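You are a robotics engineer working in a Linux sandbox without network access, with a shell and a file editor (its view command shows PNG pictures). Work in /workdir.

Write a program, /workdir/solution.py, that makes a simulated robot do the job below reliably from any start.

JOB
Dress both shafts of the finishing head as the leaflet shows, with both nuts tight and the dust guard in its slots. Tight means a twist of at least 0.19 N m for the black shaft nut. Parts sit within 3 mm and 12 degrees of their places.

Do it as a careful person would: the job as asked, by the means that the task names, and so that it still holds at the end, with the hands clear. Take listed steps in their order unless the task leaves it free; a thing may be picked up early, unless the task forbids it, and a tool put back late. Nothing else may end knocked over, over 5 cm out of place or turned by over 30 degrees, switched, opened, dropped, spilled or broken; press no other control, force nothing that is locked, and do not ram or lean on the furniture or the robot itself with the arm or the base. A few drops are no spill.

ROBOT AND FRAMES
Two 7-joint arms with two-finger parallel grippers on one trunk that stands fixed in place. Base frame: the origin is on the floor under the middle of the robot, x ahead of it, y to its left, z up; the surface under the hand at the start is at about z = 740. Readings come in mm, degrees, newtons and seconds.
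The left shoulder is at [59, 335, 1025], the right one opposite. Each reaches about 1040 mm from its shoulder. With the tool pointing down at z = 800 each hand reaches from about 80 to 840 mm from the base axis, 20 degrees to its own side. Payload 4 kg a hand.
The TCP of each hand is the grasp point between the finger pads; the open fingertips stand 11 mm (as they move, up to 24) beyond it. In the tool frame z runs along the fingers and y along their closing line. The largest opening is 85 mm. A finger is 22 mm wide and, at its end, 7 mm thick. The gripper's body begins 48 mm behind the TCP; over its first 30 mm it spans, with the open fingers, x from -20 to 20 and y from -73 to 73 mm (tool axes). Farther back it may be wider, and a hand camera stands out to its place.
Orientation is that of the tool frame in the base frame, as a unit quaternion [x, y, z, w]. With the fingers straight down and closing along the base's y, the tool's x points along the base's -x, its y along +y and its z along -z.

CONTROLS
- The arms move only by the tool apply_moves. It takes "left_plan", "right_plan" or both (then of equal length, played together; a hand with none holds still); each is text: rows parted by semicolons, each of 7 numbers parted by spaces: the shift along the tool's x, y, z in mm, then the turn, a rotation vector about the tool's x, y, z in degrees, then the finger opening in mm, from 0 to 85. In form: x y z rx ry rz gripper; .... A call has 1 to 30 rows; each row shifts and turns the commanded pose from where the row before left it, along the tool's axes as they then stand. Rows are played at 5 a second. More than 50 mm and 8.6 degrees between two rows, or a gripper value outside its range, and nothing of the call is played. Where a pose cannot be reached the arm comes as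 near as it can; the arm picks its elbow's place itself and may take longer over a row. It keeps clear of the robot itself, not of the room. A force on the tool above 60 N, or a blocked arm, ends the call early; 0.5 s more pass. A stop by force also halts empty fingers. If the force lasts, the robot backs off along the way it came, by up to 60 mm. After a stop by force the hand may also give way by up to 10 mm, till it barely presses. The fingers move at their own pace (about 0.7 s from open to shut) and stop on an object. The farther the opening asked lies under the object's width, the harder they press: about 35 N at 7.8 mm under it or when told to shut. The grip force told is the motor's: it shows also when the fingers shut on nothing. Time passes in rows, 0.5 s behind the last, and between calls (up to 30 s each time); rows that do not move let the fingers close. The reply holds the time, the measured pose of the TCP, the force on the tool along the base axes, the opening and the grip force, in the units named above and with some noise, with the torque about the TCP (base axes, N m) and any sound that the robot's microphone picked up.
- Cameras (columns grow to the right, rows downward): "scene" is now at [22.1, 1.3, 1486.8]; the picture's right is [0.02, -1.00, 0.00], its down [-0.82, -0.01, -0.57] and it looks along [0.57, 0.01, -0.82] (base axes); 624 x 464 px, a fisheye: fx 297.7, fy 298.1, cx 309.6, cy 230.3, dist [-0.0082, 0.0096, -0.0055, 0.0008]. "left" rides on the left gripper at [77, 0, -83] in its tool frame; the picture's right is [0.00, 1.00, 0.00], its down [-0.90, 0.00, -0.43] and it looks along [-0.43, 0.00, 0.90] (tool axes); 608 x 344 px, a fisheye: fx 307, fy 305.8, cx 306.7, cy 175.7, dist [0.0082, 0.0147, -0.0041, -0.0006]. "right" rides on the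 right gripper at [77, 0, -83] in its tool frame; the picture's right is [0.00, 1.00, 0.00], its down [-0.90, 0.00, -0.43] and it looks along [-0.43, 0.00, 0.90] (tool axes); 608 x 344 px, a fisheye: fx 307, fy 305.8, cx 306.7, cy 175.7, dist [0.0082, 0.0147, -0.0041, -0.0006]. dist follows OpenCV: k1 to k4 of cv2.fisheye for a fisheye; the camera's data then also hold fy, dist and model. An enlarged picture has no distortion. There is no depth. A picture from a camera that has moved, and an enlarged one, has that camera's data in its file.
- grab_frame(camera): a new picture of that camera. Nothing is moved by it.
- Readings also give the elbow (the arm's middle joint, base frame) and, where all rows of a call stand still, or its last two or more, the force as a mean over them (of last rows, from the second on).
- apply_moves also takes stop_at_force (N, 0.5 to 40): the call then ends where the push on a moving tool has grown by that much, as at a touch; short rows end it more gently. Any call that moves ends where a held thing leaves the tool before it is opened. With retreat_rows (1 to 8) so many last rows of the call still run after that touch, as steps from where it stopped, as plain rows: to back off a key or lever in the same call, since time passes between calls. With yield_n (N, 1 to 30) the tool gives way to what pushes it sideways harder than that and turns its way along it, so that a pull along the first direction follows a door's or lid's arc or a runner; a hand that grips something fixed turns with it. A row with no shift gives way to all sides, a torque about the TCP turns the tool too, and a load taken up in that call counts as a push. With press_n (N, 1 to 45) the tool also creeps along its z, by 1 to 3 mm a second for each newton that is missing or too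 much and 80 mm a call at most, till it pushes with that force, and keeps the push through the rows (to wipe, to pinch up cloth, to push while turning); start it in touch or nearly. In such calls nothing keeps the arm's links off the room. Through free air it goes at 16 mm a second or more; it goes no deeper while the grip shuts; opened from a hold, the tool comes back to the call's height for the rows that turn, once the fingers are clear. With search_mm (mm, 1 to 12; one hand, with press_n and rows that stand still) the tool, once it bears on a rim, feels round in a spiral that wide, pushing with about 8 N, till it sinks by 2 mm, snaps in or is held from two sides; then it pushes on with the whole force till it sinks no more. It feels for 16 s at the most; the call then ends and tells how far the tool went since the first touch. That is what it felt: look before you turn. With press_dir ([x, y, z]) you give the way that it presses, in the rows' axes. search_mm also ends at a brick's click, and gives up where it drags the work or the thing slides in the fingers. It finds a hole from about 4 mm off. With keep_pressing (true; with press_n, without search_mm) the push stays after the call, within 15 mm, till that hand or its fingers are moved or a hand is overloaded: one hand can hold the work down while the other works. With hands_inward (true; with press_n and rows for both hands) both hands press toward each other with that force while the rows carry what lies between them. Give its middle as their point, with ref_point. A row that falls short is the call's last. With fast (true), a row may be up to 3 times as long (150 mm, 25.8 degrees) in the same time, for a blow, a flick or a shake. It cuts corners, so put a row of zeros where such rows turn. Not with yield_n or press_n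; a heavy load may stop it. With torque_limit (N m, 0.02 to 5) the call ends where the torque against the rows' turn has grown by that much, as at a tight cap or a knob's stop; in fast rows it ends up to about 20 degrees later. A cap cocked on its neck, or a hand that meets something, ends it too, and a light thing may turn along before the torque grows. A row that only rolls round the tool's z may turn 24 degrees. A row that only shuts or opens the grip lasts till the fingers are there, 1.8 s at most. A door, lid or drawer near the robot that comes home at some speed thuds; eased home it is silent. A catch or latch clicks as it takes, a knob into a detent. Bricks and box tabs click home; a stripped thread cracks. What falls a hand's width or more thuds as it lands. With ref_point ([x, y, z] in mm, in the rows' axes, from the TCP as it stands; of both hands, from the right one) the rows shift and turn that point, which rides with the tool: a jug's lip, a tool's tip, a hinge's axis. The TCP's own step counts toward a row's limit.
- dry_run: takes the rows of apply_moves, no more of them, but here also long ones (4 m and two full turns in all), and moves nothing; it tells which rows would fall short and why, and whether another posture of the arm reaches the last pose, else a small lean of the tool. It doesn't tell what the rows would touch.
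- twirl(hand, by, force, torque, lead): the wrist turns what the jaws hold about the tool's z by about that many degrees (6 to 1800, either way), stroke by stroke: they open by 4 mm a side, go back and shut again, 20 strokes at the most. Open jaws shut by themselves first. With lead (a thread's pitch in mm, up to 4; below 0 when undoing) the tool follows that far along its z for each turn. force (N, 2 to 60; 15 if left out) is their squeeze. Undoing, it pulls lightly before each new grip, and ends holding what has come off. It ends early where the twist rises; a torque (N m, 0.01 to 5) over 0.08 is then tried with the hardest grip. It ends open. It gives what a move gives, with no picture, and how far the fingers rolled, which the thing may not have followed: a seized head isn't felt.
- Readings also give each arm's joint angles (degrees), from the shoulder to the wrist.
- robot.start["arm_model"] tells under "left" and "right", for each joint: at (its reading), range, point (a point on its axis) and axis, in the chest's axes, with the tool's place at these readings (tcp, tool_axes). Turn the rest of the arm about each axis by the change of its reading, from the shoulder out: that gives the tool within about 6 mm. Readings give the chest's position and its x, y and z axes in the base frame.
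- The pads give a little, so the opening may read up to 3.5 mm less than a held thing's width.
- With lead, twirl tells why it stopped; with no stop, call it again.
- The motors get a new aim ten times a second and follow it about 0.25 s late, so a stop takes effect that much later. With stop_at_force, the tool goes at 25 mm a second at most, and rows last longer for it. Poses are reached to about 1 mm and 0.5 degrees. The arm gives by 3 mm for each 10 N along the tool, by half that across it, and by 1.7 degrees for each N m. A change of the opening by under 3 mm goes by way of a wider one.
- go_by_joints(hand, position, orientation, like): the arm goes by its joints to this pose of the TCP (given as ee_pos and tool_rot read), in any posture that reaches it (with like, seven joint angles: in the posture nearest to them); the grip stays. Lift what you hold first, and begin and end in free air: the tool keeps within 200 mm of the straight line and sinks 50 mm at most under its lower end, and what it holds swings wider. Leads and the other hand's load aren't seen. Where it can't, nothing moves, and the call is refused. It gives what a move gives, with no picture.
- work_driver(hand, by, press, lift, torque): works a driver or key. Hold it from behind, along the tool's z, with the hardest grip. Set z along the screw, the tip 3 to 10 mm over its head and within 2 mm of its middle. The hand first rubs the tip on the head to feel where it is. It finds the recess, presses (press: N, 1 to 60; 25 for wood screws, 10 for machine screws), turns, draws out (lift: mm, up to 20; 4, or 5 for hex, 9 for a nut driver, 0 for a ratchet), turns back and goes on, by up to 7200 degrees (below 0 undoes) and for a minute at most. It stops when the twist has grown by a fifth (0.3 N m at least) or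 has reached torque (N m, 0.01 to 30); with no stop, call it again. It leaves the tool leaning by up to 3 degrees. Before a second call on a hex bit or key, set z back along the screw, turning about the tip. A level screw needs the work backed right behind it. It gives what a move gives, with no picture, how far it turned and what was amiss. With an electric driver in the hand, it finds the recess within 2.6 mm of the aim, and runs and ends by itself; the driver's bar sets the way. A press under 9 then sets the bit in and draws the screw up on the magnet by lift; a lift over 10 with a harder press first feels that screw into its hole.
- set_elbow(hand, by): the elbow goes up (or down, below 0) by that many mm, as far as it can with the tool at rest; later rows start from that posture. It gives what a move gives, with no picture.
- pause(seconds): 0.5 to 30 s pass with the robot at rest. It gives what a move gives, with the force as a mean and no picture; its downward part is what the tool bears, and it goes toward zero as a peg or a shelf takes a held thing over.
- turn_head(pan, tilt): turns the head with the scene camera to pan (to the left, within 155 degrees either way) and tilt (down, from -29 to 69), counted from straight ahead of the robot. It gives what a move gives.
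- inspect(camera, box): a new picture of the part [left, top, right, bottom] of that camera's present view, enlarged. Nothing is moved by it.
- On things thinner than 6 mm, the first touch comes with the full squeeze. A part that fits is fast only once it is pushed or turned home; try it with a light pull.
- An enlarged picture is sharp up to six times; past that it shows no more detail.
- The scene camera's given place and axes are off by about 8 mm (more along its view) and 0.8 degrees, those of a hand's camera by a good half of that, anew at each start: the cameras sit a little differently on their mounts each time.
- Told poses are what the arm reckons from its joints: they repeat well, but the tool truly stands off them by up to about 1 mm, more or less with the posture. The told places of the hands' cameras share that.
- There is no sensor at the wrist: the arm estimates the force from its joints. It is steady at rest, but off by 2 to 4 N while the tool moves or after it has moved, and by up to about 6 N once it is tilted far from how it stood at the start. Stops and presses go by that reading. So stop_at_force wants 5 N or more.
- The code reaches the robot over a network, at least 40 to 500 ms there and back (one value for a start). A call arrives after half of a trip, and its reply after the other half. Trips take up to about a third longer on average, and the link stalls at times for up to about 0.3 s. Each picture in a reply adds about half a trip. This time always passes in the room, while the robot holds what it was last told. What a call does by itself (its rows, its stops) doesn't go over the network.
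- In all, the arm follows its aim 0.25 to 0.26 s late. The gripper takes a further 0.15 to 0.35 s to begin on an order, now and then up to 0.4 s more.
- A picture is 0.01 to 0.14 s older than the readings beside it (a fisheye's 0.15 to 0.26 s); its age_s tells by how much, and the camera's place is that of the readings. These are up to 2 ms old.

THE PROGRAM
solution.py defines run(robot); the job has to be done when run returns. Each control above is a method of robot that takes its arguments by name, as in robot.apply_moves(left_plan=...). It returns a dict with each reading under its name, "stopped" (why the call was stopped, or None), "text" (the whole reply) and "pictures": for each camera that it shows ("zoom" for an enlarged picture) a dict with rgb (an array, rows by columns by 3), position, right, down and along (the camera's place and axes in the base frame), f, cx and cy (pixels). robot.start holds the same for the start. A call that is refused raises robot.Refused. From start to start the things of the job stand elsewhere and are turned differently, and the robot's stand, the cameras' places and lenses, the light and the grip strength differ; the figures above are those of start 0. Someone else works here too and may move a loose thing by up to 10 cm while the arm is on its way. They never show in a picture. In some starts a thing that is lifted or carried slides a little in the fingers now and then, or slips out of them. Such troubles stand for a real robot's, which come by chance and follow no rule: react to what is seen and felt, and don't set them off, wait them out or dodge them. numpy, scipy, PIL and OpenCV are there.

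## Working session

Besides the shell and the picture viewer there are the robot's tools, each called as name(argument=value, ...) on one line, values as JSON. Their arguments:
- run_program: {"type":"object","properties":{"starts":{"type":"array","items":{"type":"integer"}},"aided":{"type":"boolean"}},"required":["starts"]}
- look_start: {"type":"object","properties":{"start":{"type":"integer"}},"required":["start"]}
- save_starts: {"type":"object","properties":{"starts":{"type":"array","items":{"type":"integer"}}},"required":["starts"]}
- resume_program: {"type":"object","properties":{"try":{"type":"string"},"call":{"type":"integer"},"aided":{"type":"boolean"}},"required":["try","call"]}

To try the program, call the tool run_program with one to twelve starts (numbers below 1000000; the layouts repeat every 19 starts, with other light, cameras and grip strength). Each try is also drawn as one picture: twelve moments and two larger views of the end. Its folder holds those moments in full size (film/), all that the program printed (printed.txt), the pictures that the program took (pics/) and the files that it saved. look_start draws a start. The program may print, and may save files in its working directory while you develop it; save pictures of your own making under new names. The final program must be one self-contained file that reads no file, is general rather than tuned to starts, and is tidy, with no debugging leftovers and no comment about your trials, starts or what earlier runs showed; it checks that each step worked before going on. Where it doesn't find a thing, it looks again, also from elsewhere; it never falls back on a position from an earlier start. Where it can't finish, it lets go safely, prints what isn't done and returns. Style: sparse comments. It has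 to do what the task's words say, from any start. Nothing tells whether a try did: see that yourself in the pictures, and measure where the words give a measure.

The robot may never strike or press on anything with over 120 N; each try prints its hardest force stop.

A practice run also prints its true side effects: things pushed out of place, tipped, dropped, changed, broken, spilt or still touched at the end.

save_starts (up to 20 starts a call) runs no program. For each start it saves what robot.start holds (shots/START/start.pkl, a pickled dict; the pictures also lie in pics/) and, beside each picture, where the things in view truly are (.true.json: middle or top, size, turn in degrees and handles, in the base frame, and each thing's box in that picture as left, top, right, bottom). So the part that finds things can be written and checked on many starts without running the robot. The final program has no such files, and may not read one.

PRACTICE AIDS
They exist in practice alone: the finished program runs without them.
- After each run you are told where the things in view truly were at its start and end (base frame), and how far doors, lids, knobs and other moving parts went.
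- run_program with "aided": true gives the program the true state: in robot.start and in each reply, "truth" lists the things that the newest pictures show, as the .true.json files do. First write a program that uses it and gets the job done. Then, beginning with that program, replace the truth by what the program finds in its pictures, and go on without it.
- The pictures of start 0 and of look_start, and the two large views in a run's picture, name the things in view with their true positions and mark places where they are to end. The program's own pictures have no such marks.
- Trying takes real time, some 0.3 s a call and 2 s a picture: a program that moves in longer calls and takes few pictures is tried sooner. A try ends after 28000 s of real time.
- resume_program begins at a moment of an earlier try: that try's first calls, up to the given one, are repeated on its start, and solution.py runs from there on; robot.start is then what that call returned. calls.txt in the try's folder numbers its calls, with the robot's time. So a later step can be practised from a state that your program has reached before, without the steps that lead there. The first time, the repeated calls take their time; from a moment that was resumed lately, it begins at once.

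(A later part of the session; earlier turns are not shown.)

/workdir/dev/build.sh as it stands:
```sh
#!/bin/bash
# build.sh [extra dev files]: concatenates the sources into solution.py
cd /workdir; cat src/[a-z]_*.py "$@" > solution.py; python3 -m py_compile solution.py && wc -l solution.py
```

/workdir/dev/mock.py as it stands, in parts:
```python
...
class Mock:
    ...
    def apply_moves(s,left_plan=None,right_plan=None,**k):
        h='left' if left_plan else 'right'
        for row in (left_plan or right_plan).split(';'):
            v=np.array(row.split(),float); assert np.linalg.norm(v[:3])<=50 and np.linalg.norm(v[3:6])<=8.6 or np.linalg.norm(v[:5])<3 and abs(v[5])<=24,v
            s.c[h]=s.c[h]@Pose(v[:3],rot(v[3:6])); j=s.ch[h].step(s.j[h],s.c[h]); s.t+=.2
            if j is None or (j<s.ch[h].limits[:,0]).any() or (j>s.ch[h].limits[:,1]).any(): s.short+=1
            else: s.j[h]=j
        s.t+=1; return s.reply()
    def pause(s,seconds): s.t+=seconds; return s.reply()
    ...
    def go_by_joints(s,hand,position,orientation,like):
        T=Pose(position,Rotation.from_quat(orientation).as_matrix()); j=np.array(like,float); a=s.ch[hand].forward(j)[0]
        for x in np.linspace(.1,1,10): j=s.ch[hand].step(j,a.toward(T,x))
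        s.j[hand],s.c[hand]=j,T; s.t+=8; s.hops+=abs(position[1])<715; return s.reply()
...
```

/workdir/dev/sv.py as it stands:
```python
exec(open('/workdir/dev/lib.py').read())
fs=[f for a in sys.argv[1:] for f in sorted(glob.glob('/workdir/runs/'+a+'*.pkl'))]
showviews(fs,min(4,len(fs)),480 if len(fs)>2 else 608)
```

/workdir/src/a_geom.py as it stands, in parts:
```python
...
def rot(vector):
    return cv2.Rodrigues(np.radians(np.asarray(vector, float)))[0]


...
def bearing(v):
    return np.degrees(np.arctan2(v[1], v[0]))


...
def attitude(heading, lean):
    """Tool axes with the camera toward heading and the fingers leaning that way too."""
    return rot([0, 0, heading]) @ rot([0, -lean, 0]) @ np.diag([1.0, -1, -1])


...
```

run_program(starts=[0,3,4,11,14,17], aided=true)

```text
start 0: the program ran to its end; ended at 682 s after 344 calls; force stops 0; side effects: none; picture: runs/021_start0/film.png
truly, at the start (base frame, mm): steel flange middle [439.0, -102.0, 753.0], turned 57.0 degrees; red scouring drum middle [713.0, 184.0, 770.0], turned -106.0 degrees; orange spacer middle [697.0, -270.0, 760.0], turned -62.0 degrees; blue scouring drum middle [466.0, 289.0, 768.0], turned 10.0 degrees; orange spacer middle [593.0, -412.0, 760.0], turned 53.0 degrees; brass edge burnisher middle [602.0, 230.0, 763.0], turned -55.0 degrees; steel flange middle [437.0, 126.0, 752.0], turned 154.0 degrees; steel flange middle [596.0, 105.0, 758.0], turned -107.0 degrees; black bristle wheel middle [484.0, -451.0, 768.0], turned -146.0 degrees; orange spacer middle [691.0, -345.0, 760.0], turned 61.0 degrees; white cloth mop middle [814.0, -195.0, 755.0], turned 96.0 degrees; orange spacer middle [769.0, -398.0, 755.0], turned -95.0 degrees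; green felt wheel middle [486.0, -288.0, 768.0], turned 73.0 degrees; steel flange middle [709.0, 102.0, 758.0], turned 31.0 degrees; yellow dust guard middle [722.0, -80.0, 806.0], turned -90.0 degrees; black shaft nut middle [522.0, 76.0, 762.0], turned -93.0 degrees
truly, at the end (base frame, mm): steel flange middle [439.0, -102.0, 753.0], turned 57.0 degrees; red scouring drum middle [713.0, 184.0, 770.0], turned -106.0 degrees; orange spacer middle [697.0, -270.0, 760.0], turned -62.0 degrees; blue scouring drum middle [466.0, 289.0, 768.0], turned 10.0 degrees; orange spacer middle [593.0, -412.0, 760.0], turned 53.0 degrees; brass edge burnisher middle [602.0, 230.0, 763.0], turned -55.0 degrees; steel flange middle [437.0, 126.0, 752.0], turned 154.0 degrees; steel flange middle [596.0, 105.0, 758.0], turned -107.0 degrees; black bristle wheel middle [484.0, -451.0, 768.0], turned -146.0 degrees; orange spacer middle [691.0, -345.0, 760.0], turned 61.0 degrees; white cloth mop middle [814.0, -195.0, 755.0], turned 96.0 degrees; orange spacer middle [770.0, -398.0, 755.0], turned -97.0 degrees; green felt wheel middle [486.0, -288.0, 768.0], turned 73.0 degrees; steel flange middle [709.0, 102.0, 758.0], turned 31.0 degrees; yellow dust guard middle [722.0, -80.0, 806.0], turned -90.0 degrees; black shaft nut middle [522.0, 76.0, 762.0], turned -93.0 degrees
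0 p33] dragplan [ 154.1 -318.4    1.9] ('right', np.float64(0.0), array([ 0.7,  0.1, -0.7]), array([-0.2, -0.9, -0.3]), array([ 6.9, 39.4,  0. ]))
[179 346s cpu79 p35] dragplan [ 154.  -319.5    1.9] ('right', np.float64(0.0), array([ 0.2, -0.6, -0.7]), array([-0.2, -0.8,  0.6]), array([ 6.9, 39.4,  0. ]))
[196 378s cpu91 p37] dragplan [ 153.9 -318.5    2. ] ('right', np.float64(0.0), array([ 0.2, -0.6, -0.7]), array([-0.2, -0.8,  0.6]), array([ 6.9, 39.4,  0. ]))
[213 413s cpu102 p39] dragplan [ 154.1 -318.4    1.9] ('right', np.float64(0.0), array([ 0.2, -0.6, -0.7]), array([-0.2, -0.8,  0.6]), array([ 6.9, 39.4,  0. ]))
[230 448s cpu113 p41] dragplan [ 154.1 -318.5    1.9] ('right', np.float64(0.0), array([ 0.2, -0.6, -0.7]), array([-0.2, -0.8,  0.6]), array([ 6.9, 39.4,  0. ]))
[247 483s cpu123 p43] dragplan [ 154.4 -318.7    1.9] ('right', np.float64(0.0), array([ 0.2, -0.6, -0.7]), array([-0.2, -0.8,  0.6]), array([ 6.9, 39.4,  0. ]))
[264 517s cpu135 p45] dragplan [ 154.5 -318.6    1.9] ('right', np.float64(0.0), array([ 0.2, -0.6, -0.7]), array([-0.2, -0.8,  0.6]), array([ 6.9, 39.4,  0. ]))
[281 552s cpu145 p47] dragplan [ 154.5 -318.5    1.9] ('right', np.float64(0.0), array([ 0.2, -0.6, -0.7]), array([-0.2, -0.8,  0.6]), array([ 6.9, 39.4,  0. ]))
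[298 586s cpu155 p49] dragplan [ 154.9 -318.3    1.9] ('right', np.float64(0.0), array([ 0.2, -0.6, -0.7]), array([-0.2, -0.8,  0.6]), array([ 6.9, 39.4,  0. ]))
[315 619s cpu164 p51] dragplan [ 154.8 -318.6    1.9] ('right', np.float64(0.0), array([ 0.2, -0.6, -0.7]), array([-0.2, -0.8,  0.6]), array([ 6.9, 39.4,  0. ]))
[332 652s cpu173 p53] dragplan [ 154.9 -318.4    1.9] ('right', np.float64(0.0), array([ 0.2, -0.6, -0.7]), array([-0.2, -0.8,  0.6]), array([ 6.9, 39.4,  0. ]))
Stopped because it took too many attempts.
Not done: the steel flange on the left shaft; the steel flange on the right shaft; the red scouring drum on the left shaft; the black bristle wheel on the right shaft; the orange spacer on the left shaft; the orange spacer on the right shaft; the blue scouring drum on the left shaft; the white cloth mop on the right shaft; the orange spacer on the left shaft; the orange spacer on the right shaft; the brass edge burnisher on the left shaft; the green felt wheel on the right shaft; the steel flange on the left shaft; the steel flange on the right shaft; the black shaft nut on the left shaft; the black shaft nut on the right shaft; the dust guard in its slots.
[344 682s cpu173 p53] end

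start 3: the program ran to its end; ended at 166 s after 121 calls; force stops 0; side effects: finisher flange16 is still touched; picture: runs/021_start3/film.png
truly, at the start (base frame, mm): steel flange middle [339.0, 34.0, 753.0], turned 121.0 degrees; red scouring drum middle [527.0, 301.0, 770.0], turned 55.0 degrees; orange spacer middle [417.0, 151.0, 760.0], turned 71.0 degrees; blue scouring drum middle [336.0, 296.0, 764.0], turned -49.0 degrees; orange spacer middle [512.0, -295.0, 760.0], turned 21.0 degrees; brass edge burnisher middle [509.0, 206.0, 763.0], turned -97.0 degrees; steel flange middle [339.0, 111.0, 753.0], turned -156.0 degrees; steel flange middle [503.0, 138.0, 758.0], turned -178.0 degrees; black bristle wheel middle [606.0, -326.0, 770.0], turned 1.0 degrees; orange spacer middle [460.0, -384.0, 760.0], turned 109.0 degrees; white cloth mop middle [350.0, -379.0, 768.0], turned -10.0 degrees; orange spacer middle [517.0, -418.0, 746.0], turned 110.0 degrees; green felt wheel middle [419.0, -249.0, 768.0], turned 136.0 degrees; steel flange middle [427.0, 256.0, 758.0], turned -121.0 degrees; yellow dust guard middle [622.0, -30.0, 806.0], turned -90.0 degrees; black shaft nut middle [332.0, 209.0, 748.0], turned 49.0 degrees
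truly, at the end (base frame, mm): steel flange middle [339.0, 34.0, 753.0], turned 121.0 degrees; red scouring drum middle [527.0, 301.0, 770.0], turned 55.0 degrees; orange spacer middle [417.0, 151.0, 760.0], turned 71.0 degrees; blue scouring drum middle [336.0, 296.0, 764.0], turned -49.0 degrees; orange spacer middle [512.0, -295.0, 760.0], turned 21.0 degrees; brass edge burnisher middle [509.0, 206.0, 763.0], turned -97.0 degrees; steel flange middle [339.0, 111.0, 753.0], turned -156.0 degrees; steel flange middle [503.0, 138.0, 758.0], turned -178.0 degrees; black bristle wheel middle [606.0, -326.0, 770.0], turned 1.0 degrees; orange spacer middle [460.0, -384.0, 760.0], turned 109.0 degrees; white cloth mop middle [350.0, -379.0, 768.0], turned -10.0 degrees; orange spacer middle [517.0, -418.0, 746.0], turned 110.0 degrees; green felt wheel middle [419.0, -249.0, 768.0], turned 136.0 degrees; steel flange middle [417.0, 98.0, 1055.0], turned -129.0 degrees; yellow dust guard middle [622.0, -30.0, 806.0], turned -90.0 degrees; black shaft nut middle [332.0, 209.0, 748.0], turned 49.0 degrees
 157s cpu19 p23] TROUBLE go_by_joints was refused: it found no way there; nothing moved
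[93 157s cpu19 p23] TROUBLE go_by_joints was refused: it found no way there; nothing moved
[96 158s cpu19 p23] TROUBLE go_by_joints was refused: it found no way there; nothing moved
[97 158s cpu19 p23] TROUBLE go_by_joints was refused: it found no way there; nothing moved
[100 160s cpu19 p23] TROUBLE go_by_joints was refused: it found no way there; nothing moved
[101 160s cpu19 p23] TROUBLE go_by_joints was refused: it found no way there; nothing moved
[102 160s cpu19 p23] TROUBLE go_by_joints was refused: it found no way there; nothing moved
[103 160s cpu19 p23] TROUBLE go_by_joints was refused: it found no way there; nothing moved
[106 161s cpu19 p23] TROUBLE go_by_joints was refused: it found no way there; nothing moved
[107 161s cpu19 p23] TROUBLE go_by_joints was refused: it found no way there; nothing moved
[110 163s cpu19 p23] TROUBLE go_by_joints was refused: it found no way there; nothing moved
[111 163s cpu19 p23] TROUBLE go_by_joints was refused: it found no way there; nothing moved
Stopped because go_by_joints was refused: it found no way there; nothing moved.
[112 163s cpu20 p23] TROUBLE go_by_joints was refused: it found no way there; nothing moved
[113 163s cpu20 p23] TROUBLE go_by_joints was refused: it found no way there; nothing moved
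[116 164s cpu20 p23] TROUBLE go_by_joints was refused: it found no way there; nothing moved
[117 164s cpu20 p23] TROUBLE go_by_joints was refused: it found no way there; nothing moved
[120 165s cpu20 p23] TROUBLE go_by_joints was refused: it found no way there; nothing moved
[121 165s cpu20 p23] TROUBLE go_by_joints was refused: it found no way there; nothing moved
Stopped because go_by_joints was refused: it found no way there; nothing moved.
Not done: the steel flange on the left shaft; the steel flange on the right shaft; the red scouring drum on the left shaft; the black bristle wheel on the right shaft; the orange spacer on the left shaft; the orange spacer on the right shaft; the blue scouring drum on the left shaft; the white cloth mop on the right shaft; the orange spacer on the left shaft; the orange spacer on the right shaft; the brass edge burnisher on the left shaft; the green felt wheel on the right shaft; the steel flange on the left shaft; the steel flange on the right shaft; the black shaft nut on the left shaft; the black shaft nut on the right shaft; the dust guard in its slots.
[121 165s cpu20 p23] end

start 4: the program ran to its end; ended at 157 s after 98 calls; force stops 0; side effects: none; picture: runs/021_start4/film.png
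truly, at the start (base frame, mm): steel flange middle [509.0, -138.0, 758.0], turned 76.0 degrees; red scouring drum middle [749.0, 197.0, 770.0], turned 3.0 degrees; orange spacer middle [549.0, -64.0, 760.0], turned -172.0 degrees; blue scouring drum middle [538.0, 344.0, 766.0], turned -135.0 degrees; orange spacer middle [660.0, -262.0, 760.0], turned 141.0 degrees; brass edge burnisher middle [657.0, 323.0, 763.0], turned -6.0 degrees; steel flange middle [540.0, 191.0, 758.0], turned 47.0 degrees; steel flange middle [674.0, 145.0, 758.0], turned 163.0 degrees; black bristle wheel middle [765.0, -321.0, 770.0], turned 154.0 degrees; orange spacer middle [831.0, -214.0, 746.0], turned -90.0 degrees; white cloth mop middle [540.0, -414.0, 764.0], turned 40.0 degrees; orange spacer middle [829.0, -123.0, 746.0], turned -42.0 degrees; green felt wheel middle [543.0, -265.0, 768.0], turned 116.0 degrees; steel flange middle [524.0, 84.0, 758.0], turned 120.0 degrees; yellow dust guard middle [772.0, -30.0, 806.0], turned -90.0 degrees; black shaft nut middle [495.0, -63.0, 755.0], turned -168.0 degrees
truly, at the end (base frame, mm): steel flange middle [509.0, -138.0, 758.0], turned 76.0 degrees; red scouring drum middle [749.0, 197.0, 770.0], turned 3.0 degrees; orange spacer middle [549.0, -64.0, 760.0], turned -172.0 degrees; blue scouring drum middle [538.0, 344.0, 766.0], turned -135.0 degrees; orange spacer middle [660.0, -262.0, 760.0], turned 141.0 degrees; brass edge burnisher middle [657.0, 323.0, 763.0], turned -6.0 degrees; steel flange middle [540.0, 191.0, 758.0], turned 47.0 degrees; steel flange middle [674.0, 145.0, 758.0], turned 163.0 degrees; black bristle wheel middle [765.0, -321.0, 770.0], turned 154.0 degrees; orange spacer middle [665.0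, -98.0, 800.0], turned -84.0 degrees; white cloth mop middle [540.0, -414.0, 764.0], turned 40.0 degrees; orange spacer middle [829.0, -123.0, 746.0], turned -42.0 degrees; green felt wheel middle [543.0, -265.0, 768.0], turned 116.0 degrees; steel flange middle [524.0, 84.0, 758.0], turned 120.0 degrees; yellow dust guard middle [772.0, -30.0, 806.0], turned -90.0 degrees; black shaft nut middle [495.0, -63.0, 755.0], turned -168.0 degrees
Not done: the steel flange on the right shaft; the red scouring drum on the left shaft; the black bristle wheel on the right shaft; the orange spacer on the left shaft; the orange spacer on the right shaft; the blue scouring drum on the left shaft; the white cloth mop on the right shaft; the orange spacer on the left shaft; the orange spacer on the right shaft; the brass edge burnisher on the left shaft; the green felt wheel on the right shaft; the steel flange on the left shaft; the steel flange on the right shaft; the black shaft nut on the left shaft; the black shaft nut on the right shaft; the dust guard in its slots.
[98 156s cpu13 p25] end

start 11: the program ran to its end; ended at 164 s after 98 calls; force stops 0; side effects: none; picture: runs/021_start11/film.png
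truly, at the start (base frame, mm): steel flange middle [498.0, 52.0, 758.0], turned 4.0 degrees; red scouring drum middle [728.0, 225.0, 770.0], turned 0.0 degrees; orange spacer middle [501.0, -95.0, 760.0], turned 68.0 degrees; blue scouring drum middle [456.0, 264.0, 770.0], turned -48.0 degrees; orange spacer middle [655.0, -255.0, 760.0], turned -18.0 degrees; brass edge burnisher middle [624.0, 286.0, 761.0], turned -157.0 degrees; steel flange middle [582.0, 186.0, 758.0], turned 90.0 degrees; steel flange middle [426.0, 83.0, 744.0], turned -53.0 degrees; black bristle wheel middle [772.0, -354.0, 767.0], turned 169.0 degrees; orange spacer middle [804.0, -264.0, 746.0], turned -1.0 degrees; white cloth mop middle [560.0, -420.0, 769.0], turned 18.0 degrees; orange spacer middle [763.0, -195.0, 755.0], turned -98.0 degrees; green felt wheel middle [510.0, -260.0, 768.0], turned -55.0 degrees; steel flange middle [673.0, 89.0, 758.0], turned -99.0 degrees; yellow dust guard middle [722.0, -80.0, 806.0], turned -90.0 degrees; black shaft nut middle [431.0, -94.0, 748.0], turned 57.0 degrees
truly, at the end (base frame, mm): steel flange middle [498.0, 52.0, 758.0], turned 4.0 degrees; red scouring drum middle [728.0, 225.0, 770.0], turned 0.0 degrees; orange spacer middle [501.0, -95.0, 760.0], turned 68.0 degrees; blue scouring drum middle [456.0, 264.0, 770.0], turned -48.0 degrees; orange spacer middle [655.0, -255.0, 760.0], turned -18.0 degrees; brass edge burnisher middle [624.0, 286.0, 761.0], turned -157.0 degrees; steel flange middle [582.0, 186.0, 758.0], turned 90.0 degrees; steel flange middle [426.0, 83.0, 744.0], turned -53.0 degrees; black bristle wheel middle [772.0, -354.0, 767.0], turned 169.0 degrees; orange spacer middle [615.0, -148.0, 800.0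], turned -22.0 degrees; white cloth mop middle [560.0, -420.0, 769.0], turned 18.0 degrees; orange spacer middle [763.0, -195.0, 755.0], turned -98.0 degrees; green felt wheel middle [510.0, -260.0, 768.0], turned -55.0 degrees; steel flange middle [673.0, 89.0, 758.0], turned -99.0 degrees; yellow dust guard middle [722.0, -80.0, 806.0], turned -90.0 degrees; black shaft nut middle [431.0, -94.0, 748.0], turned 57.0 degrees
Not done: the steel flange on the right shaft; the red scouring drum on the left shaft; the black bristle wheel on the right shaft; the orange spacer on the left shaft; the orange spacer on the right shaft; the blue scouring drum on the left shaft; the white cloth mop on the right shaft; the orange spacer on the left shaft; the orange spacer on the right shaft; the brass edge burnisher on the left shaft; the green felt wheel on the right shaft; the steel flange on the left shaft; the steel flange on the right shaft; the black shaft nut on the left shaft; the black shaft nut on the right shaft; the dust guard in its slots.
[98 164s cpu20 p25] end

start 14: the program ran to its end; ended at 184 s after 115 calls; force stops 0; side effects: none; picture: runs/021_start14/film.png
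truly, at the start (base frame, mm): steel flange middle [597.0, 210.0, 758.0], turned -163.0 degrees; red scouring drum middle [720.0, 198.0, 770.0], turned -178.0 degrees; orange spacer middle [446.0, 3.0, 754.0], turned -21.0 degrees; blue scouring drum middle [509.0, 186.0, 770.0], turned -42.0 degrees; orange spacer middle [782.0, -162.0, 746.0], turned 85.0 degrees; brass edge burnisher middle [561.0, 295.0, 758.0], turned -109.0 degrees; steel flange middle [421.0, 207.0, 744.0], turned 99.0 degrees; steel flange middle [580.0, 100.0, 758.0], turned -24.0 degrees; black bristle wheel middle [738.0, -390.0, 770.0], turned 120.0 degrees; orange spacer middle [584.0, -275.0, 760.0], turned 19.0 degrees; white cloth mop middle [538.0, -462.0, 765.0], turned -21.0 degrees; orange spacer middle [754.0, -266.0, 760.0], turned -96.0 degrees; green felt wheel middle [472.0, -250.0, 768.0], turned -97.0 degrees; steel flange middle [680.0, 109.0, 758.0], turned 139.0 degrees; yellow dust guard middle [722.0, -80.0, 806.0], turned -90.0 degrees; black shaft nut middle [419.0, -169.0, 748.0], turned -64.0 degrees
truly, at the end (base frame, mm): steel flange middle [597.0, 210.0, 758.0], turned -163.0 degrees; red scouring drum middle [720.0, 198.0, 770.0], turned -178.0 degrees; orange spacer middle [446.0, 3.0, 754.0], turned -21.0 degrees; blue scouring drum middle [509.0, 186.0, 770.0], turned -42.0 degrees; orange spacer middle [615.0, -148.0, 800.0], turned 35.0 degrees; brass edge burnisher middle [561.0, 295.0, 758.0], turned -109.0 degrees; steel flange middle [421.0, 207.0, 744.0], turned 99.0 degrees; steel flange middle [580.0, 100.0, 758.0], turned -24.0 degrees; black bristle wheel middle [738.0, -390.0, 770.0], turned 120.0 degrees; orange spacer middle [584.0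, -275.0, 760.0], turned 19.0 degrees; white cloth mop middle [538.0, -462.0, 765.0], turned -21.0 degrees; orange spacer middle [754.0, -266.0, 760.0], turned -96.0 degrees; green felt wheel middle [472.0, -250.0, 768.0], turned -97.0 degrees; steel flange middle [680.0, 109.0, 758.0], turned 139.0 degrees; yellow dust guard middle [722.0, -80.0, 806.0], turned -90.0 degrees; black shaft nut middle [419.0, -169.0, 748.0], turned -64.0 degrees
[75 110s cpu21 p23] dragplan [167.1 -81.7  -8. ] ('right', np.float64(0.0), array([ 0.2,  0.6, -0.7]), array([ 0.2, -0.8, -0.6]), array([ 30.6, -25.7,   0. ]))
Not done: the steel flange on the right shaft; the red scouring drum on the left shaft; the black bristle wheel on the right shaft; the orange spacer on the left shaft; the orange spacer on the right shaft; the blue scouring drum on the left shaft; the white cloth mop on the right shaft; the orange spacer on the left shaft; the orange spacer on the right shaft; the brass edge burnisher on the left shaft; the green felt wheel on the right shaft; the steel flange on the left shaft; the steel flange on the right shaft; the black shaft nut on the left shaft; the black shaft nut on the right shaft; the dust guard in its slots.
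[115 184s cpu24 p27] end

start 17: the program ran to its end; ended at 211 s after 115 calls; force stops 0; side effects: none; picture: runs/021_start17/film.png
truly, at the start (base frame, mm): steel flange middle [569.0, 223.0, 758.0], turned -74.0 degrees; red scouring drum middle [768.0, 308.0, 770.0], turned 37.0 degrees; orange spacer middle [617.0, -190.0, 760.0], turned 96.0 degrees; blue scouring drum middle [523.0, -57.0, 770.0], turned -146.0 degrees; orange spacer middle [661.0, -428.0, 746.0], turned 8.0 degrees; brass edge burnisher middle [550.0, 82.0, 763.0], turned 82.0 degrees; steel flange middle [476.0, 66.0, 744.0], turned -1.0 degrees; steel flange middle [489.0, 232.0, 753.0], turned -73.0 degrees; black bristle wheel middle [686.0, -279.0, 770.0], turned -173.0 degrees; white cloth mop middle [521.0, -344.0, 769.0], turned 68.0 degrees; orange spacer middle [567.0, 19.0, 760.0], turned 98.0 degrees; green felt wheel middle [527.0, -210.0, 768.0], turned -130.0 degrees; steel flange middle [745.0, 168.0, 758.0], turned -33.0 degrees; yellow dust guard middle [772.0, -30.0, 806.0], turned -90.0 degrees; black shaft nut middle [552.0, 152.0, 762.0], turned 97.0 degrees; black shaft nut middle [803.0, -209.0, 762.0], turned 47.0 degrees
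truly, at the end (base frame, mm): steel flange middle [569.0, 223.0, 758.0], turned -74.0 degrees; red scouring drum middle [768.0, 308.0, 770.0], turned 37.0 degrees; orange spacer middle [617.0, -190.0, 760.0], turned 96.0 degrees; blue scouring drum middle [523.0, -57.0, 770.0], turned -146.0 degrees; orange spacer middle [661.0, -428.0, 746.0], turned 8.0 degrees; brass edge burnisher middle [550.0, 82.0, 763.0], turned 82.0 degrees; steel flange middle [476.0, 66.0, 744.0], turned -1.0 degrees; steel flange middle [489.0, 232.0, 753.0], turned -73.0 degrees; black bristle wheel middle [686.0, -279.0, 770.0], turned -173.0 degrees; orange spacer middle [665.0, -98.0, 800.0], turned -14.0 degrees; white cloth mop middle [521.0, -344.0, 769.0], turned 68.0 degrees; orange spacer middle [567.0, 19.0, 760.0], turned 98.0 degrees; green felt wheel middle [527.0, -210.0, 768.0], turned -130.0 degrees; steel flange middle [745.0, 168.0, 758.0], turned -33.0 degrees; yellow dust guard middle [772.0, -30.0, 806.0], turned -90.0 degrees; black shaft nut middle [552.0, 152.0, 762.0], turned 97.0 degrees
[75 118s cpu33 p23] dragplan [163.  -80.1  -8. ] ('right', np.float64(0.0), array([ 0.2,  0.6, -0.7]), array([ 0.2, -0.8, -0.6]), array([ 20. , -34.6,   0. ]))
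Not done: the steel flange on the right shaft; the red scouring drum on the left shaft; the black bristle wheel on the right shaft; the orange spacer on the left shaft; the orange spacer on the right shaft; the blue scouring drum on the left shaft; the white cloth mop on the right shaft; the orange spacer on the left shaft; the orange spacer on the right shaft; the brass edge burnisher on the left shaft; the green felt wheel on the right shaft; the steel flange on the left shaft; the steel flange on the right shaft; the black shaft nut on the left shaft; the black shaft nut on the right shaft; the dust guard in its slots.
[115 211s cpu35 p27] end
```

```bash
head -c 5000 /tmp/top.txt | cut -c1-170
```

```text
  PID USER      PR  NI    VIRT    RES    SHR S  %CPU  %MEM     TIME+ COMMAND
    1 root      10 -10   66592  14164   9984 S   4.9   0.3   1:08.41 /process_api --firecracker-init --addr 0.0.0.0:2024 --max-ws-buffer-size 32768 --block-local-connecti
    2 root      20   0       0      0      0 S   0.0   0.0   0:00.00 [kthreadd]
    3 root      20   0       0      0      0 S   0.0   0.0   0:00.00 [pool_workqueue_release]
    4 root       0 -20       0      0      0 I   0.0   0.0   0:00.00 [kworker/R-rcu_gp]
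    5 root       0 -20       0      0      0 I   0.0   0.0   0:00.00 [kworker/R-sync_wq]
    6 root       0 -20       0      0      0 I   0.0   0.0   0:00.00 [kworker/R-kvfree_rcu_reclaim]
    7 root       0 -20       0      0      0 I   0.0   0.0   0:00.00 [kworker/R-slub_flushwq]
    8 root       0 -20       0      0      0 I   0.0   0.0   0:00.00 [kworker/R-netns]
--
 5174 agent     20   0    4320   2676   2328 S   0.0   0.1   0:00.00 grep -A8 PID USER

top - 02:11:42 up  6:17,  0 users,  load average: 0.38, 0.80, 0.48
Tasks: 78 total, 1 running, 77 sleep, 0 d-sleep, 0 stopped, 0 zombie
%Cpu(s):  0.1 us,  0.1 sy,  0.0 ni, 99.8 id,  0.0 wa,  0.0 hi,  0.0 si,  0.0 st 
MiB Mem :   3984.7 total,   3437.9 free,    318.9 used,    452.2 buff/cache     
MiB Swap:      0.0 total,      0.0 free,      0.0 used.   3665.8 avail Mem 

  PID USER      PR  NI    VIRT    RES    SHR S  %CPU  %MEM     TIME+ COMMAND
 3562 root      20   0       0      0      0 I   0.2   0.0   0:24.99 [kdamond.0]
    1 root      10 -10   65768  13440   9984 S   0.2   0.3   1:08.51 /process_api --firecracker-init --addr 0.0.0.0:2024 --max-ws-buffer-size 32768 --block-local-connecti
    2 root      20   0       0      0      0 S   0.0   0.0   0:00.00 [kthreadd]
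    3 root      20   0       0      0      0 S   0.0   0.0   0:00.00 [pool_workqueue_release]
    4 root       0 -20       0      0      0 I   0.0   0.0   0:00.00 [kworker/R-rcu_gp]
    5 root       0 -20       0      0      0 I   0.0   0.0   0:00.00 [kworker/R-sync_wq]
    6 root       0 -20       0      0      0 I   0.0   0.0   0:00.00 [kworker/R-kvfree_rcu_reclaim]
--
 5174 agent     20   0    4416   2692   2328 S   0.0   0.1   0:00.00 grep -A8 PID USER

top - 02:12:42 up  6:18,  0 users,  load average: 0.14, 0.65, 0.45
Tasks: 95 total, 1 running, 94 sleep, 0 d-sleep, 0 stopped, 0 zombie
%Cpu(s):  4.7 us,  1.0 sy,  0.0 ni, 94.2 id,  0.0 wa,  0.0 hi,  0.1 si,  0.0 st 
MiB Mem :   3984.7 total,   3188.3 free,    587.1 used,    433.7 buff/cache     
MiB Swap:      0.0 total,      0.0 free,      0.0 used.   3397.6 avail Mem 

  PID USER      PR  NI    VIRT    RES    SHR S  %CPU  %MEM     TIME+ COMMAND
    1 root      10 -10   70472  16888   9984 S   0.7   0.4   1:08.91 /process_api --firecracker-init --addr 0.0.0.0:2024 --max-ws-buffer-size 32768 --block-local-connecti
 3562 root      20   0       0      0      0 I   0.4   0.0   0:25.24 [kdamond.0]
--
 5174 agent     20   0    4416   2700   2328 S   0.0   0.1   0:00.00 grep -A8 PID USER
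 5191 agent     20   0    7696   3216   2836 S   0.0   0.1   0:00.00 timeout 28000 python3 -u -m robot_link
 5201 agent     20   0    7696   3172   2796 S   0.0   0.1   0:00.00 timeout 28000 python3 -u -m robot_link
 5210 agent     20   0    5260   4144   3632 S   0.0   0.1   0:00.00 sh -c c
```

```bash
cd /workdir; grep -n "=====" -A45 runs/021_start3/log.txt | cut -c1-250 | head -70; ls runs/021_start0/*.pkl | head -8;  grep -n "examined" runs/021_start0/log.txt | head -3; python3 dev/sv.py 021_start0/v023_ex0 021_start0/v023_ex1
```

```text
47:[71 110s cpu12 p21] ===== the steel flange on the left shaft
48-[71 110s cpu12 p21] plan steel flange left ('right', '', np.float64(1.0), 'lean 55', array([-88.2, 286.5,   5. ]), array([ 0. , 68. , 41.5]))
49-[72 110s cpu13 p21]     dry every row is in reach
50-[73 123s cpu13 p21]     apply_moves r  [-103.8  220.4  104.2] F [-2.6  0.  -2.6] w 85.3 0.1 j [  39   40  -10  110 -124   17  150] 
51-[76 124s cpu18 p22]     dry every row is in reach
52-[77 132s cpu18 p22]     apply_moves r  [-95.9 266.8  71. ] F [-1.9 -2.3 -1.5] w 85.3 0.0 j [  32   63  -53   69 -128  -56  169] 
53-[79 133s cpu19 p23] examined steel flange right [-88.2 286.1   0. ] tilt 0.0 yaw 0 0.64
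54-[79 133s cpu19 p23] plan steel flange left ('right', '', np.float64(1.0), 'lean 55', array([-88.2, 286.1,   4.5]), array([ 0. , 68. , 41.5]))
55-[80 133s cpu19 p23]     dry every row is in reach
56-[81 136s cpu19 p23]     apply_moves r  [-95.1 266.4 320.1] F [-0.9 -0.3 -2.5] w 58.4 0.1 j [  37   59  -88   39 -111  -98  176] 
57-[82 144s cpu19 p23]     go_by_joints r  [-87.2 274.8 320.3] F [-3.   1.2 -0.5] w 58.4 0.1 j [ 34  30 -11  87 -60  39  90] 
58-[83 146s cpu19 p23]     apply_moves r  [-87.8 274.2  87.9] F [-2.2  1.7 -2.5] w 58.4 0.0 j [  8  70 -60  97 -69  -6 137] 
59-[85 148s cpu19 p23]     apply_moves r  [-87.7 275.5  52.7] F [-2.8  1.  -0.6] w 58.4 0.0 j [  7  77 -63  96 -61 -10 136] 
60-[86 150s cpu19 p23]     apply_moves r {'stop_at_force': 9} [-87.7 275.6  22.1] F [-2.9  1.1 -0.4] w 58.0 0.1 j [  7  83 -65  96 -56 -12 135] 
61-[87 151s cpu19 p23]     apply_moves r  [-87.8 275.5  22.2] F [-2.9  0.9 -0.6] w 48.1 28.6 j [  7  83 -65  96 -56 -12 135] 
62-[88 153s cpu19 p23]     apply_moves r  [-88.4 275.1  52.2] F [-2.6  1.  -4.1] w 48.1 28.1 j [  7  77 -63  97 -60 -10 135] 
63-[89 154s cpu19 p23]     apply_moves r  [-88.2 275.1  87.7] F [-1.6  0.8 -3.6] w 48.1 28.0 j [  9  69 -59  97 -66  -5 134] 
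64-[90 154s cpu19 p23]     dry every row is in reach
65-[91 157s cpu19 p23]     apply_moves r  [-88.7 275.6 320.2] F [-3.1 -0.3 -3.5] w 48.1 28.4 j [ 29  31 -20  87 -54  35  85] 
66-[92 157s cpu19 p23] TROUBLE go_by_joints was refused: it found no way there; nothing moved
67-[93 157s cpu19 p23] TROUBLE go_by_joints was refused: it found no way there; nothing moved
68-[94 157s cpu19 p23]     dry every row is in reach
69-[95 158s cpu19 p23]     apply_moves r  [-68.5 220.5 319.8] F [-4.9  1.3 -3.7] w 48.1 28.1 j [ 22  26 -22  95 -59  30  89] 
70-[96 158s cpu19 p23] TROUBLE go_by_joints was refused: it found no way there; nothing moved
71-[97 158s cpu19 p23] TROUBLE go_by_joints was refused: it found no way there; nothing moved
72-[98 158s cpu19 p23]     dry every row is in reach
73-[99 160s cpu19 p23]     apply_moves r  [-53.6 180.5 319.5] F [-2.7  1.5 -2.5] w 48.1 27.6 j [ 17  23 -23 101 -63  28  92] 
74-[100 160s cpu19 p23] TROUBLE go_by_joints was refused: it found no way there; nothing moved
75-[101 160s cpu19 p23] TROUBLE go_by_joints was refused: it found no way there; nothing moved
76-[102 160s cpu19 p23] TROUBLE go_by_joints was refused: it found no way there; nothing moved
77-[103 160s cpu19 p23] TROUBLE go_by_joints was refused: it found no way there; nothing moved
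78-[104 160s cpu19 p23]     dry every row is in reach
79-[105 161s cpu19 p23]     apply_moves r  [-70.5 158.3 319.4] F [-3.4  1.2 -3.3] w 48.1 27.8 j [ 13  21 -24 104 -65  32  97] 
80-[106 161s cpu19 p23] TROUBLE go_by_joints was refused: it found no way there; nothing moved
81-[107 161s cpu19 p23] TROUBLE go_by_joints was refused: it found no way there; nothing moved
82-[108 161s cpu19 p23]     dry every row is in reach
83-[109 163s cpu19 p23]     apply_moves r  [-82.7 140.2 319.4] F [-3.   0.1 -2.2] w 48.1 28.4 j [ 10  20 -25 106 -65  36 100] 
84-[110 163s cpu19 p23] TROUBLE go_by_joints was refused: it found no way there; nothing moved
85-[111 163s cpu19 p23] TROUBLE go_by_joints was refused: it found no way there; nothing moved
86-[112 163s cpu20 p23] TROUBLE go_by_joints was refused: it found no way there; nothing moved
87-[113 163s cpu20 p23] TROUBLE go_by_joints was refused: it found no way there; nothing moved
88-[114 163s cpu20 p23]     dry every row is in reach
89-[115 164s cpu20 p23]     apply_moves r  [-92.5 127.6 319.6] F [-3.   0.6 -3.1] w 47.7 26.5 j [  8  19 -25 107 -65  39 102] 
90-[116 164s cpu20 p23] TROUBLE go_by_joints was refused: it found no way there; nothing moved
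91-[117 164s cpu20 p23] TROUBLE go_by_joints was refused: it found no way there; nothing moved
92-[118 164s cpu20 p23]     dry every row is in reach
runs/021_start0/ck0067.pkl
runs/021_start0/v006_guard.pkl
runs/021_start0/v023_ex0.pkl
runs/021_start0/v023_ex1.pkl
runs/021_start0/v025_ex0.pkl
runs/021_start0/v025_ex1.pkl
runs/021_start0/v027_ex0.pkl
runs/021_start0/v027_ex1.pkl
45:[75 130s cpu13 p23] examined orange spacer right [ 159.6 -319.3    2. ] tilt 89.9 yaw 85 0.72
60:[92 164s cpu24 p25] examined orange spacer right [ 148.  -317.9    1.9] tilt 90.0 yaw -170 0.72
75:[109 198s cpu34 p27] examined orange spacer right [ 159.7 -319.2    1.9] tilt 89.8 yaw 2 0.69
```

View /tmp/a.png

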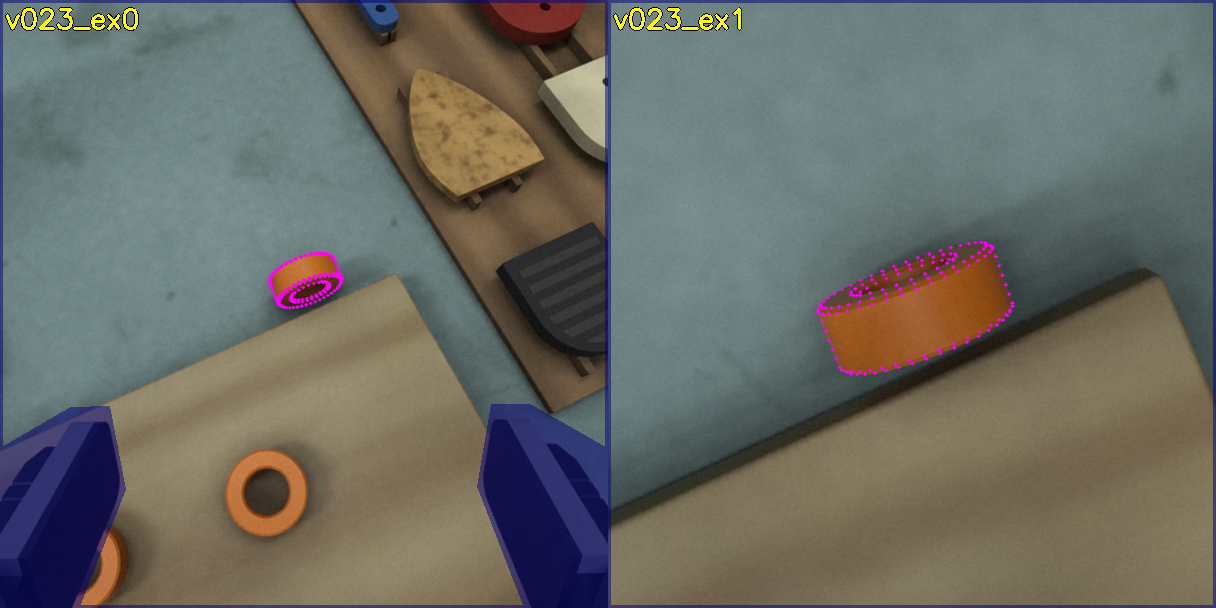

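```bash
cd /workdir; grep -h "go_by_joints [lr]" runs/0{1,2}*/log.txt | awk '{for(i=1;i<=NF;i++) if($i=="w" && $(i+2)>5) print}' | cut -c1-200 | head -20; echo; grep -c refused runs/0{1,2}*/log.txt | grep -v ":0"; grep -B3 -A3 refused runs/019*/log.txt runs/020*/log.txt runs/018*/log.txt runs/017*/log.txt | cut -c1-220 | head -60
```

```text
[113 227s cpu42 p27]     go_by_joints r  [ 150.8 -308.5  319.7] F [-1.1  0.5  1. ] w 0.0 28.0 j [ 14  53   7  33  36  87 -20] 
[344 682s cpu173 p53]     go_by_joints r  [-185.4 -640.4  330.8] F [-0.9  0.4  1.2] w 0.0 25.4 j [-47  14   0  89   0  52   2] 

runs/018_start3/log.txt:1
runs/018_start7/log.txt:2
runs/021_start3/log.txt:18
runs/018_start3/log.txt-[66 101s cpu6 p17]     apply_moves r  [-44.5  14.8 320.5] F [-4.4 -0.7 -1.8] w 85.3 0.0 j [ 50   2   9 126 -67  -7  62] 
runs/018_start3/log.txt-[67 106s cpu6 p17]     go_by_joints r  [ -85.3 -690.3  330.4] F [ 0.2  0.3 -0.4] w 85.3 0.1 j [-46  14   2  89  -2  53   4] 
runs/018_start3/log.txt-[71 106s cpu13 p21] survey blue[-178  327   10]0.80 red[ 12 331  16]0.84 brass[ -6 236   9]0.77 steel[-176   64    0]0.77 steel[-176  142    0]0.75 steel[-88 286   5]0.68 steel[-12 168   5]0.65 da
runs/018_start3/log.txt:[72 106s cpu13 p21] TROUBLE dry_run was refused: 2000.0 is not a number from -1500 to 1500
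runs/018_start3/log.txt-[72 106s cpu13 p21] end
--
runs/018_start7/log.txt-[35 53s cpu2 p12] head [ -3.  -11.5   9.9] tilt 0.0 yaw 0 5 [2.  0.4 6.5] [0.79, 0.8, 0.88, 0.79, 0.82]
runs/018_start7/log.txt-[36 53s cpu2 p12]     dry every row is in reach
runs/018_start7/log.txt-[37 56s cpu2 p12]     apply_moves l  [-47.2  -2.2 320.9] F [-2.4  0.4  1.8] w 85.3 0.1 j [  1  17 -48 114 -83 -18  85] 
runs/018_start7/log.txt:[38 56s cpu2 p12] TROUBLE go_by_joints was refused: it found no way there; nothing moved
runs/018_start7/log.txt-[39 61s cpu2 p12]     go_by_joints l  [-133.7  750.5  330.1] F [-2.6  0.6  1.8] w 85.3 0.1 j [-46  14   2  89  -2  53   4] 
runs/018_start7/log.txt-[40 61s cpu2 p12]     dry every row is in reach
runs/018_start7/log.txt-[41 65s cpu2 p12]     apply_moves r  [-128.3  -93.5  245.5] F [-2.3  0.4 -0.5] w 85.3 0.1 j [ -3  12 -38 111  12  40  -9] 
--
runs/018_start7/log.txt-[65 97s cpu4 p17]     apply_moves r  [-21.   40.6 319.9] F [-0.7 -2.8 -1.6] w 85.3 0.0 j [  47   29   -3   70 -149  -71  104] 
runs/018_start7/log.txt-[66 108s cpu4 p17]     go_by_joints r  [-135.  -689.8  330.6] F [-0.5 -2.4  0. ] w 85.3 0.1 j [-46  14   1  89  -2  52   3] 
runs/018_start7/log.txt-[70 108s cpu16 p21] survey blue[-173  312   11]0.81 red[ 77 334  16]0.86 brass[-10 337   9]0.79 steel[-178  187   -1]0.70 steel[116 186   5]0.58 steel[-72 200   5]0.66 steel[-95 104   5]0.66 dark[
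runs/018_start7/log.txt:[71 108s cpu16 p21] TROUBLE dry_run was refused: 2000.0 is not a number from -1500 to 1500
runs/018_start7/log.txt-[71 108s cpu16 p21] end
```

```bash
cd /workdir; sed -n 88,94p runs/021_start3/calls.txt; cat > dev/x6.py <<'E'
def run(robot):
    np.set_printoptions(precision=0, suppress=True, linewidth=200)
    r = robot.pause(seconds=0.5)
    def go(name, dp=(0, 0, 0), turn=(0, 0, 0), like=True):
        nonlocal r
        p = np.array(r['right_ee_pos']) + dp; q = Rotation.from_matrix(rot(turn) @ Rotation.from_quat(r['right_tool_rot']).as_matrix()).as_quat()
        k = dict(like=list(r['right_joint angles'])) if like else {}
        try:
            r = robot.go_by_joints(hand='right', position=p.tolist(), orientation=q.tolist(), **k); print(name, 'ok', np.array(r['right_ee_pos']), np.array(r['right_joint angles']), r['right_width'], r['stopped'])
        except robot.Refused as e: print(name, e)
    print(np.array(r['right_ee_pos']), np.array(r['right_joint angles']), r['right_width'])
    go('null'); go('up', (0, 0, 20)); go('right', (0, -100, 0)); go('right nolike', (0, -100, 0), like=False); go('turn', turn=(0, 0, -30)); go('turn', (50,-100,0), turn=(0, 0, -40))
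    r = robot.apply_moves(right_plan=';'.join(['0 0 0 0 6 0 38'] * 9))
    print(np.array(r['right_ee_pos']), np.array(r['right_joint angles']), r['right_width'], Rotation.from_quat(r['right_tool_rot']).as_matrix()[:, 2] * 100)
    go('null'); go('up', (0, 0, 20)); go('right', (0, -100, 0)); go('turn', turn=(0, 0, 60))
E
bash dev/build.sh dev/x6.py
```

```text
88 152.6 s apply_moves
89 153.9 s apply_moves
90 154.2 s dry_run
91 156.7 s apply_moves
92 157.0 s dry_run
93 158.3 s apply_moves
94 158.6 s dry_run
1950 solution.py
```

resume_program(try="021_start3", call=91, aided=true)

```text
start 3: the program ran to its end; ended at 180 s after 12 calls; force stops 0; side effects: finisher flange16 is still touched; picture: runs/022_start3/film.png
truly, at the start (base frame, mm): steel flange middle [339.0, 34.0, 753.0], turned 121.0 degrees; red scouring drum middle [527.0, 301.0, 770.0], turned 55.0 degrees; orange spacer middle [417.0, 151.0, 760.0], turned 71.0 degrees; blue scouring drum middle [336.0, 296.0, 764.0], turned -49.0 degrees; orange spacer middle [512.0, -295.0, 760.0], turned 21.0 degrees; brass edge burnisher middle [509.0, 206.0, 763.0], turned -97.0 degrees; steel flange middle [339.0, 111.0, 753.0], turned -156.0 degrees; steel flange middle [503.0, 138.0, 758.0], turned -178.0 degrees; black bristle wheel middle [606.0, -326.0, 770.0], turned 1.0 degrees; orange spacer middle [460.0, -384.0, 760.0], turned 109.0 degrees; white cloth mop middle [350.0, -379.0, 768.0], turned -10.0 degrees; orange spacer middle [517.0, -418.0, 746.0], turned 110.0 degrees; green felt wheel middle [419.0, -249.0, 768.0], turned 136.0 degrees; steel flange middle [427.0, 256.0, 758.0], turned -121.0 degrees; yellow dust guard middle [622.0, -30.0, 806.0],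 turned -90.0 degrees; black shaft nut middle [332.0, 209.0, 748.0], turned 49.0 degrees
truly, at the end (base frame, mm): steel flange middle [339.0, 34.0, 753.0], turned 121.0 degrees; red scouring drum middle [527.0, 301.0, 770.0], turned 55.0 degrees; orange spacer middle [417.0, 151.0, 760.0], turned 71.0 degrees; blue scouring drum middle [336.0, 296.0, 764.0], turned -49.0 degrees; orange spacer middle [512.0, -295.0, 760.0], turned 21.0 degrees; brass edge burnisher middle [509.0, 206.0, 763.0], turned -97.0 degrees; steel flange middle [339.0, 111.0, 753.0], turned -156.0 degrees; steel flange middle [503.0, 138.0, 758.0], turned -178.0 degrees; black bristle wheel middle [606.0, -326.0, 770.0], turned 1.0 degrees; orange spacer middle [460.0, -384.0, 760.0], turned 109.0 degrees; white cloth mop middle [350.0, -379.0, 768.0], turned -10.0 degrees; orange spacer middle [517.0, -418.0, 746.0], turned 110.0 degrees; green felt wheel middle [419.0, -249.0, 768.0], turned 136.0 degrees; steel flange middle [418.0, 65.0, 1113.0], turned -114.0 degrees; yellow dust guard middle [622.0, -30.0, 806.0], turned -90.0 degrees; black shaft nut middle [332.0, 209.0, 748.0], turned 49.0 degrees
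[ 426.  246. 1073.] [ 29.  31. -20.  87. -54.  35.  85.] 48.1
null ok [ 426.  246. 1074.] [ 29.  31. -20.  87. -54.  35.  85.] 48.1 None
up ok [ 427.  246. 1094.] [ 31.  29. -16.  84. -53.  38.  82.] 48.1 None
right ok [ 427.  147. 1095.] [ 20.  22. -16.  96. -60.  45.  95.] 48.1 None
right nolike ok [ 428.   46. 1095.] [  9.  16. -12. 104. -62.  56. 104.] 47.7 None
turn ok [ 428.   46. 1096.] [ 40.   3.   8. 120. -76.  24.  91.] 47.7 None
turn it found no way there; nothing moved
[ 428.   47. 1095.] [-14.  80. -68. 142.  37. -77.  61.] 47.7 [48. 82. 32.]
null ok [ 428.   47. 1096.] [-14.  79. -68. 142.  37. -78.  60.] 47.7 None
up ok [ 428.   47. 1116.] [-15.  74. -69. 142.  34. -78.  57.] 47.7 None
right it found no way there; nothing moved
turn ok [ 428.   47. 1116.] [   2.   56.  -20.   89.  101. -102.  -41.] 47.2 None
```

```bash
cd /workdir; cat > dev/x6.py <<'E'
def run(robot):
    np.set_printoptions(precision=0, suppress=True, linewidth=200)
    r = robot.pause(seconds=0.5)
    def go(name, p, axes, like=None):
        nonlocal r
        k = dict(like=list(like)) if like is not None else {}; t = r['time_s']
        try:
            r = robot.go_by_joints(hand='right', position=list(map(float, p)), orientation=Rotation.from_matrix(axes).as_quat().tolist(), **k); print(name, 'ok', np.array(r['right_ee_pos']), np.array(r['right_joint angles']), r['right_width'], r['stopped'], round(r['time_s'] - t)); return True
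        except robot.Refused as e: print(name, e)
    A = Rotation.from_quat(r['right_tool_rot']).as_matrix(); p0 = r['right_ee_pos']; j0 = r['right_joint angles']; print(bearing(A[:, 2]))
    def back(): go('  back', p0, A, j0)
    for tilt in (10, 20, 30, 45):
        if go('tilt %d' % tilt, np.add(p0, [0, -60, 0]), A @ rot([0, -tilt, 0]), j0): back()
    P = [430, -720, 1084]
    if go('park', P, attitude(-45, 25), [-46, 14, 2, 89, -2, 53, 4]): back()
    if go('park nolike', P, attitude(-45, 25)): back()
    if go('park level', P, attitude(-45, 55)): back()
    if go('mid level', [560, -100, 1084], attitude(30, 55)): back()
    if go('mid level flip', [560, -100, 1084], attitude(30, 55), [10, 30, 0, 100, 170, 30, 170]): back()
E
bash dev/build.sh dev/x6.py
```

```text
1954 solution.py
```

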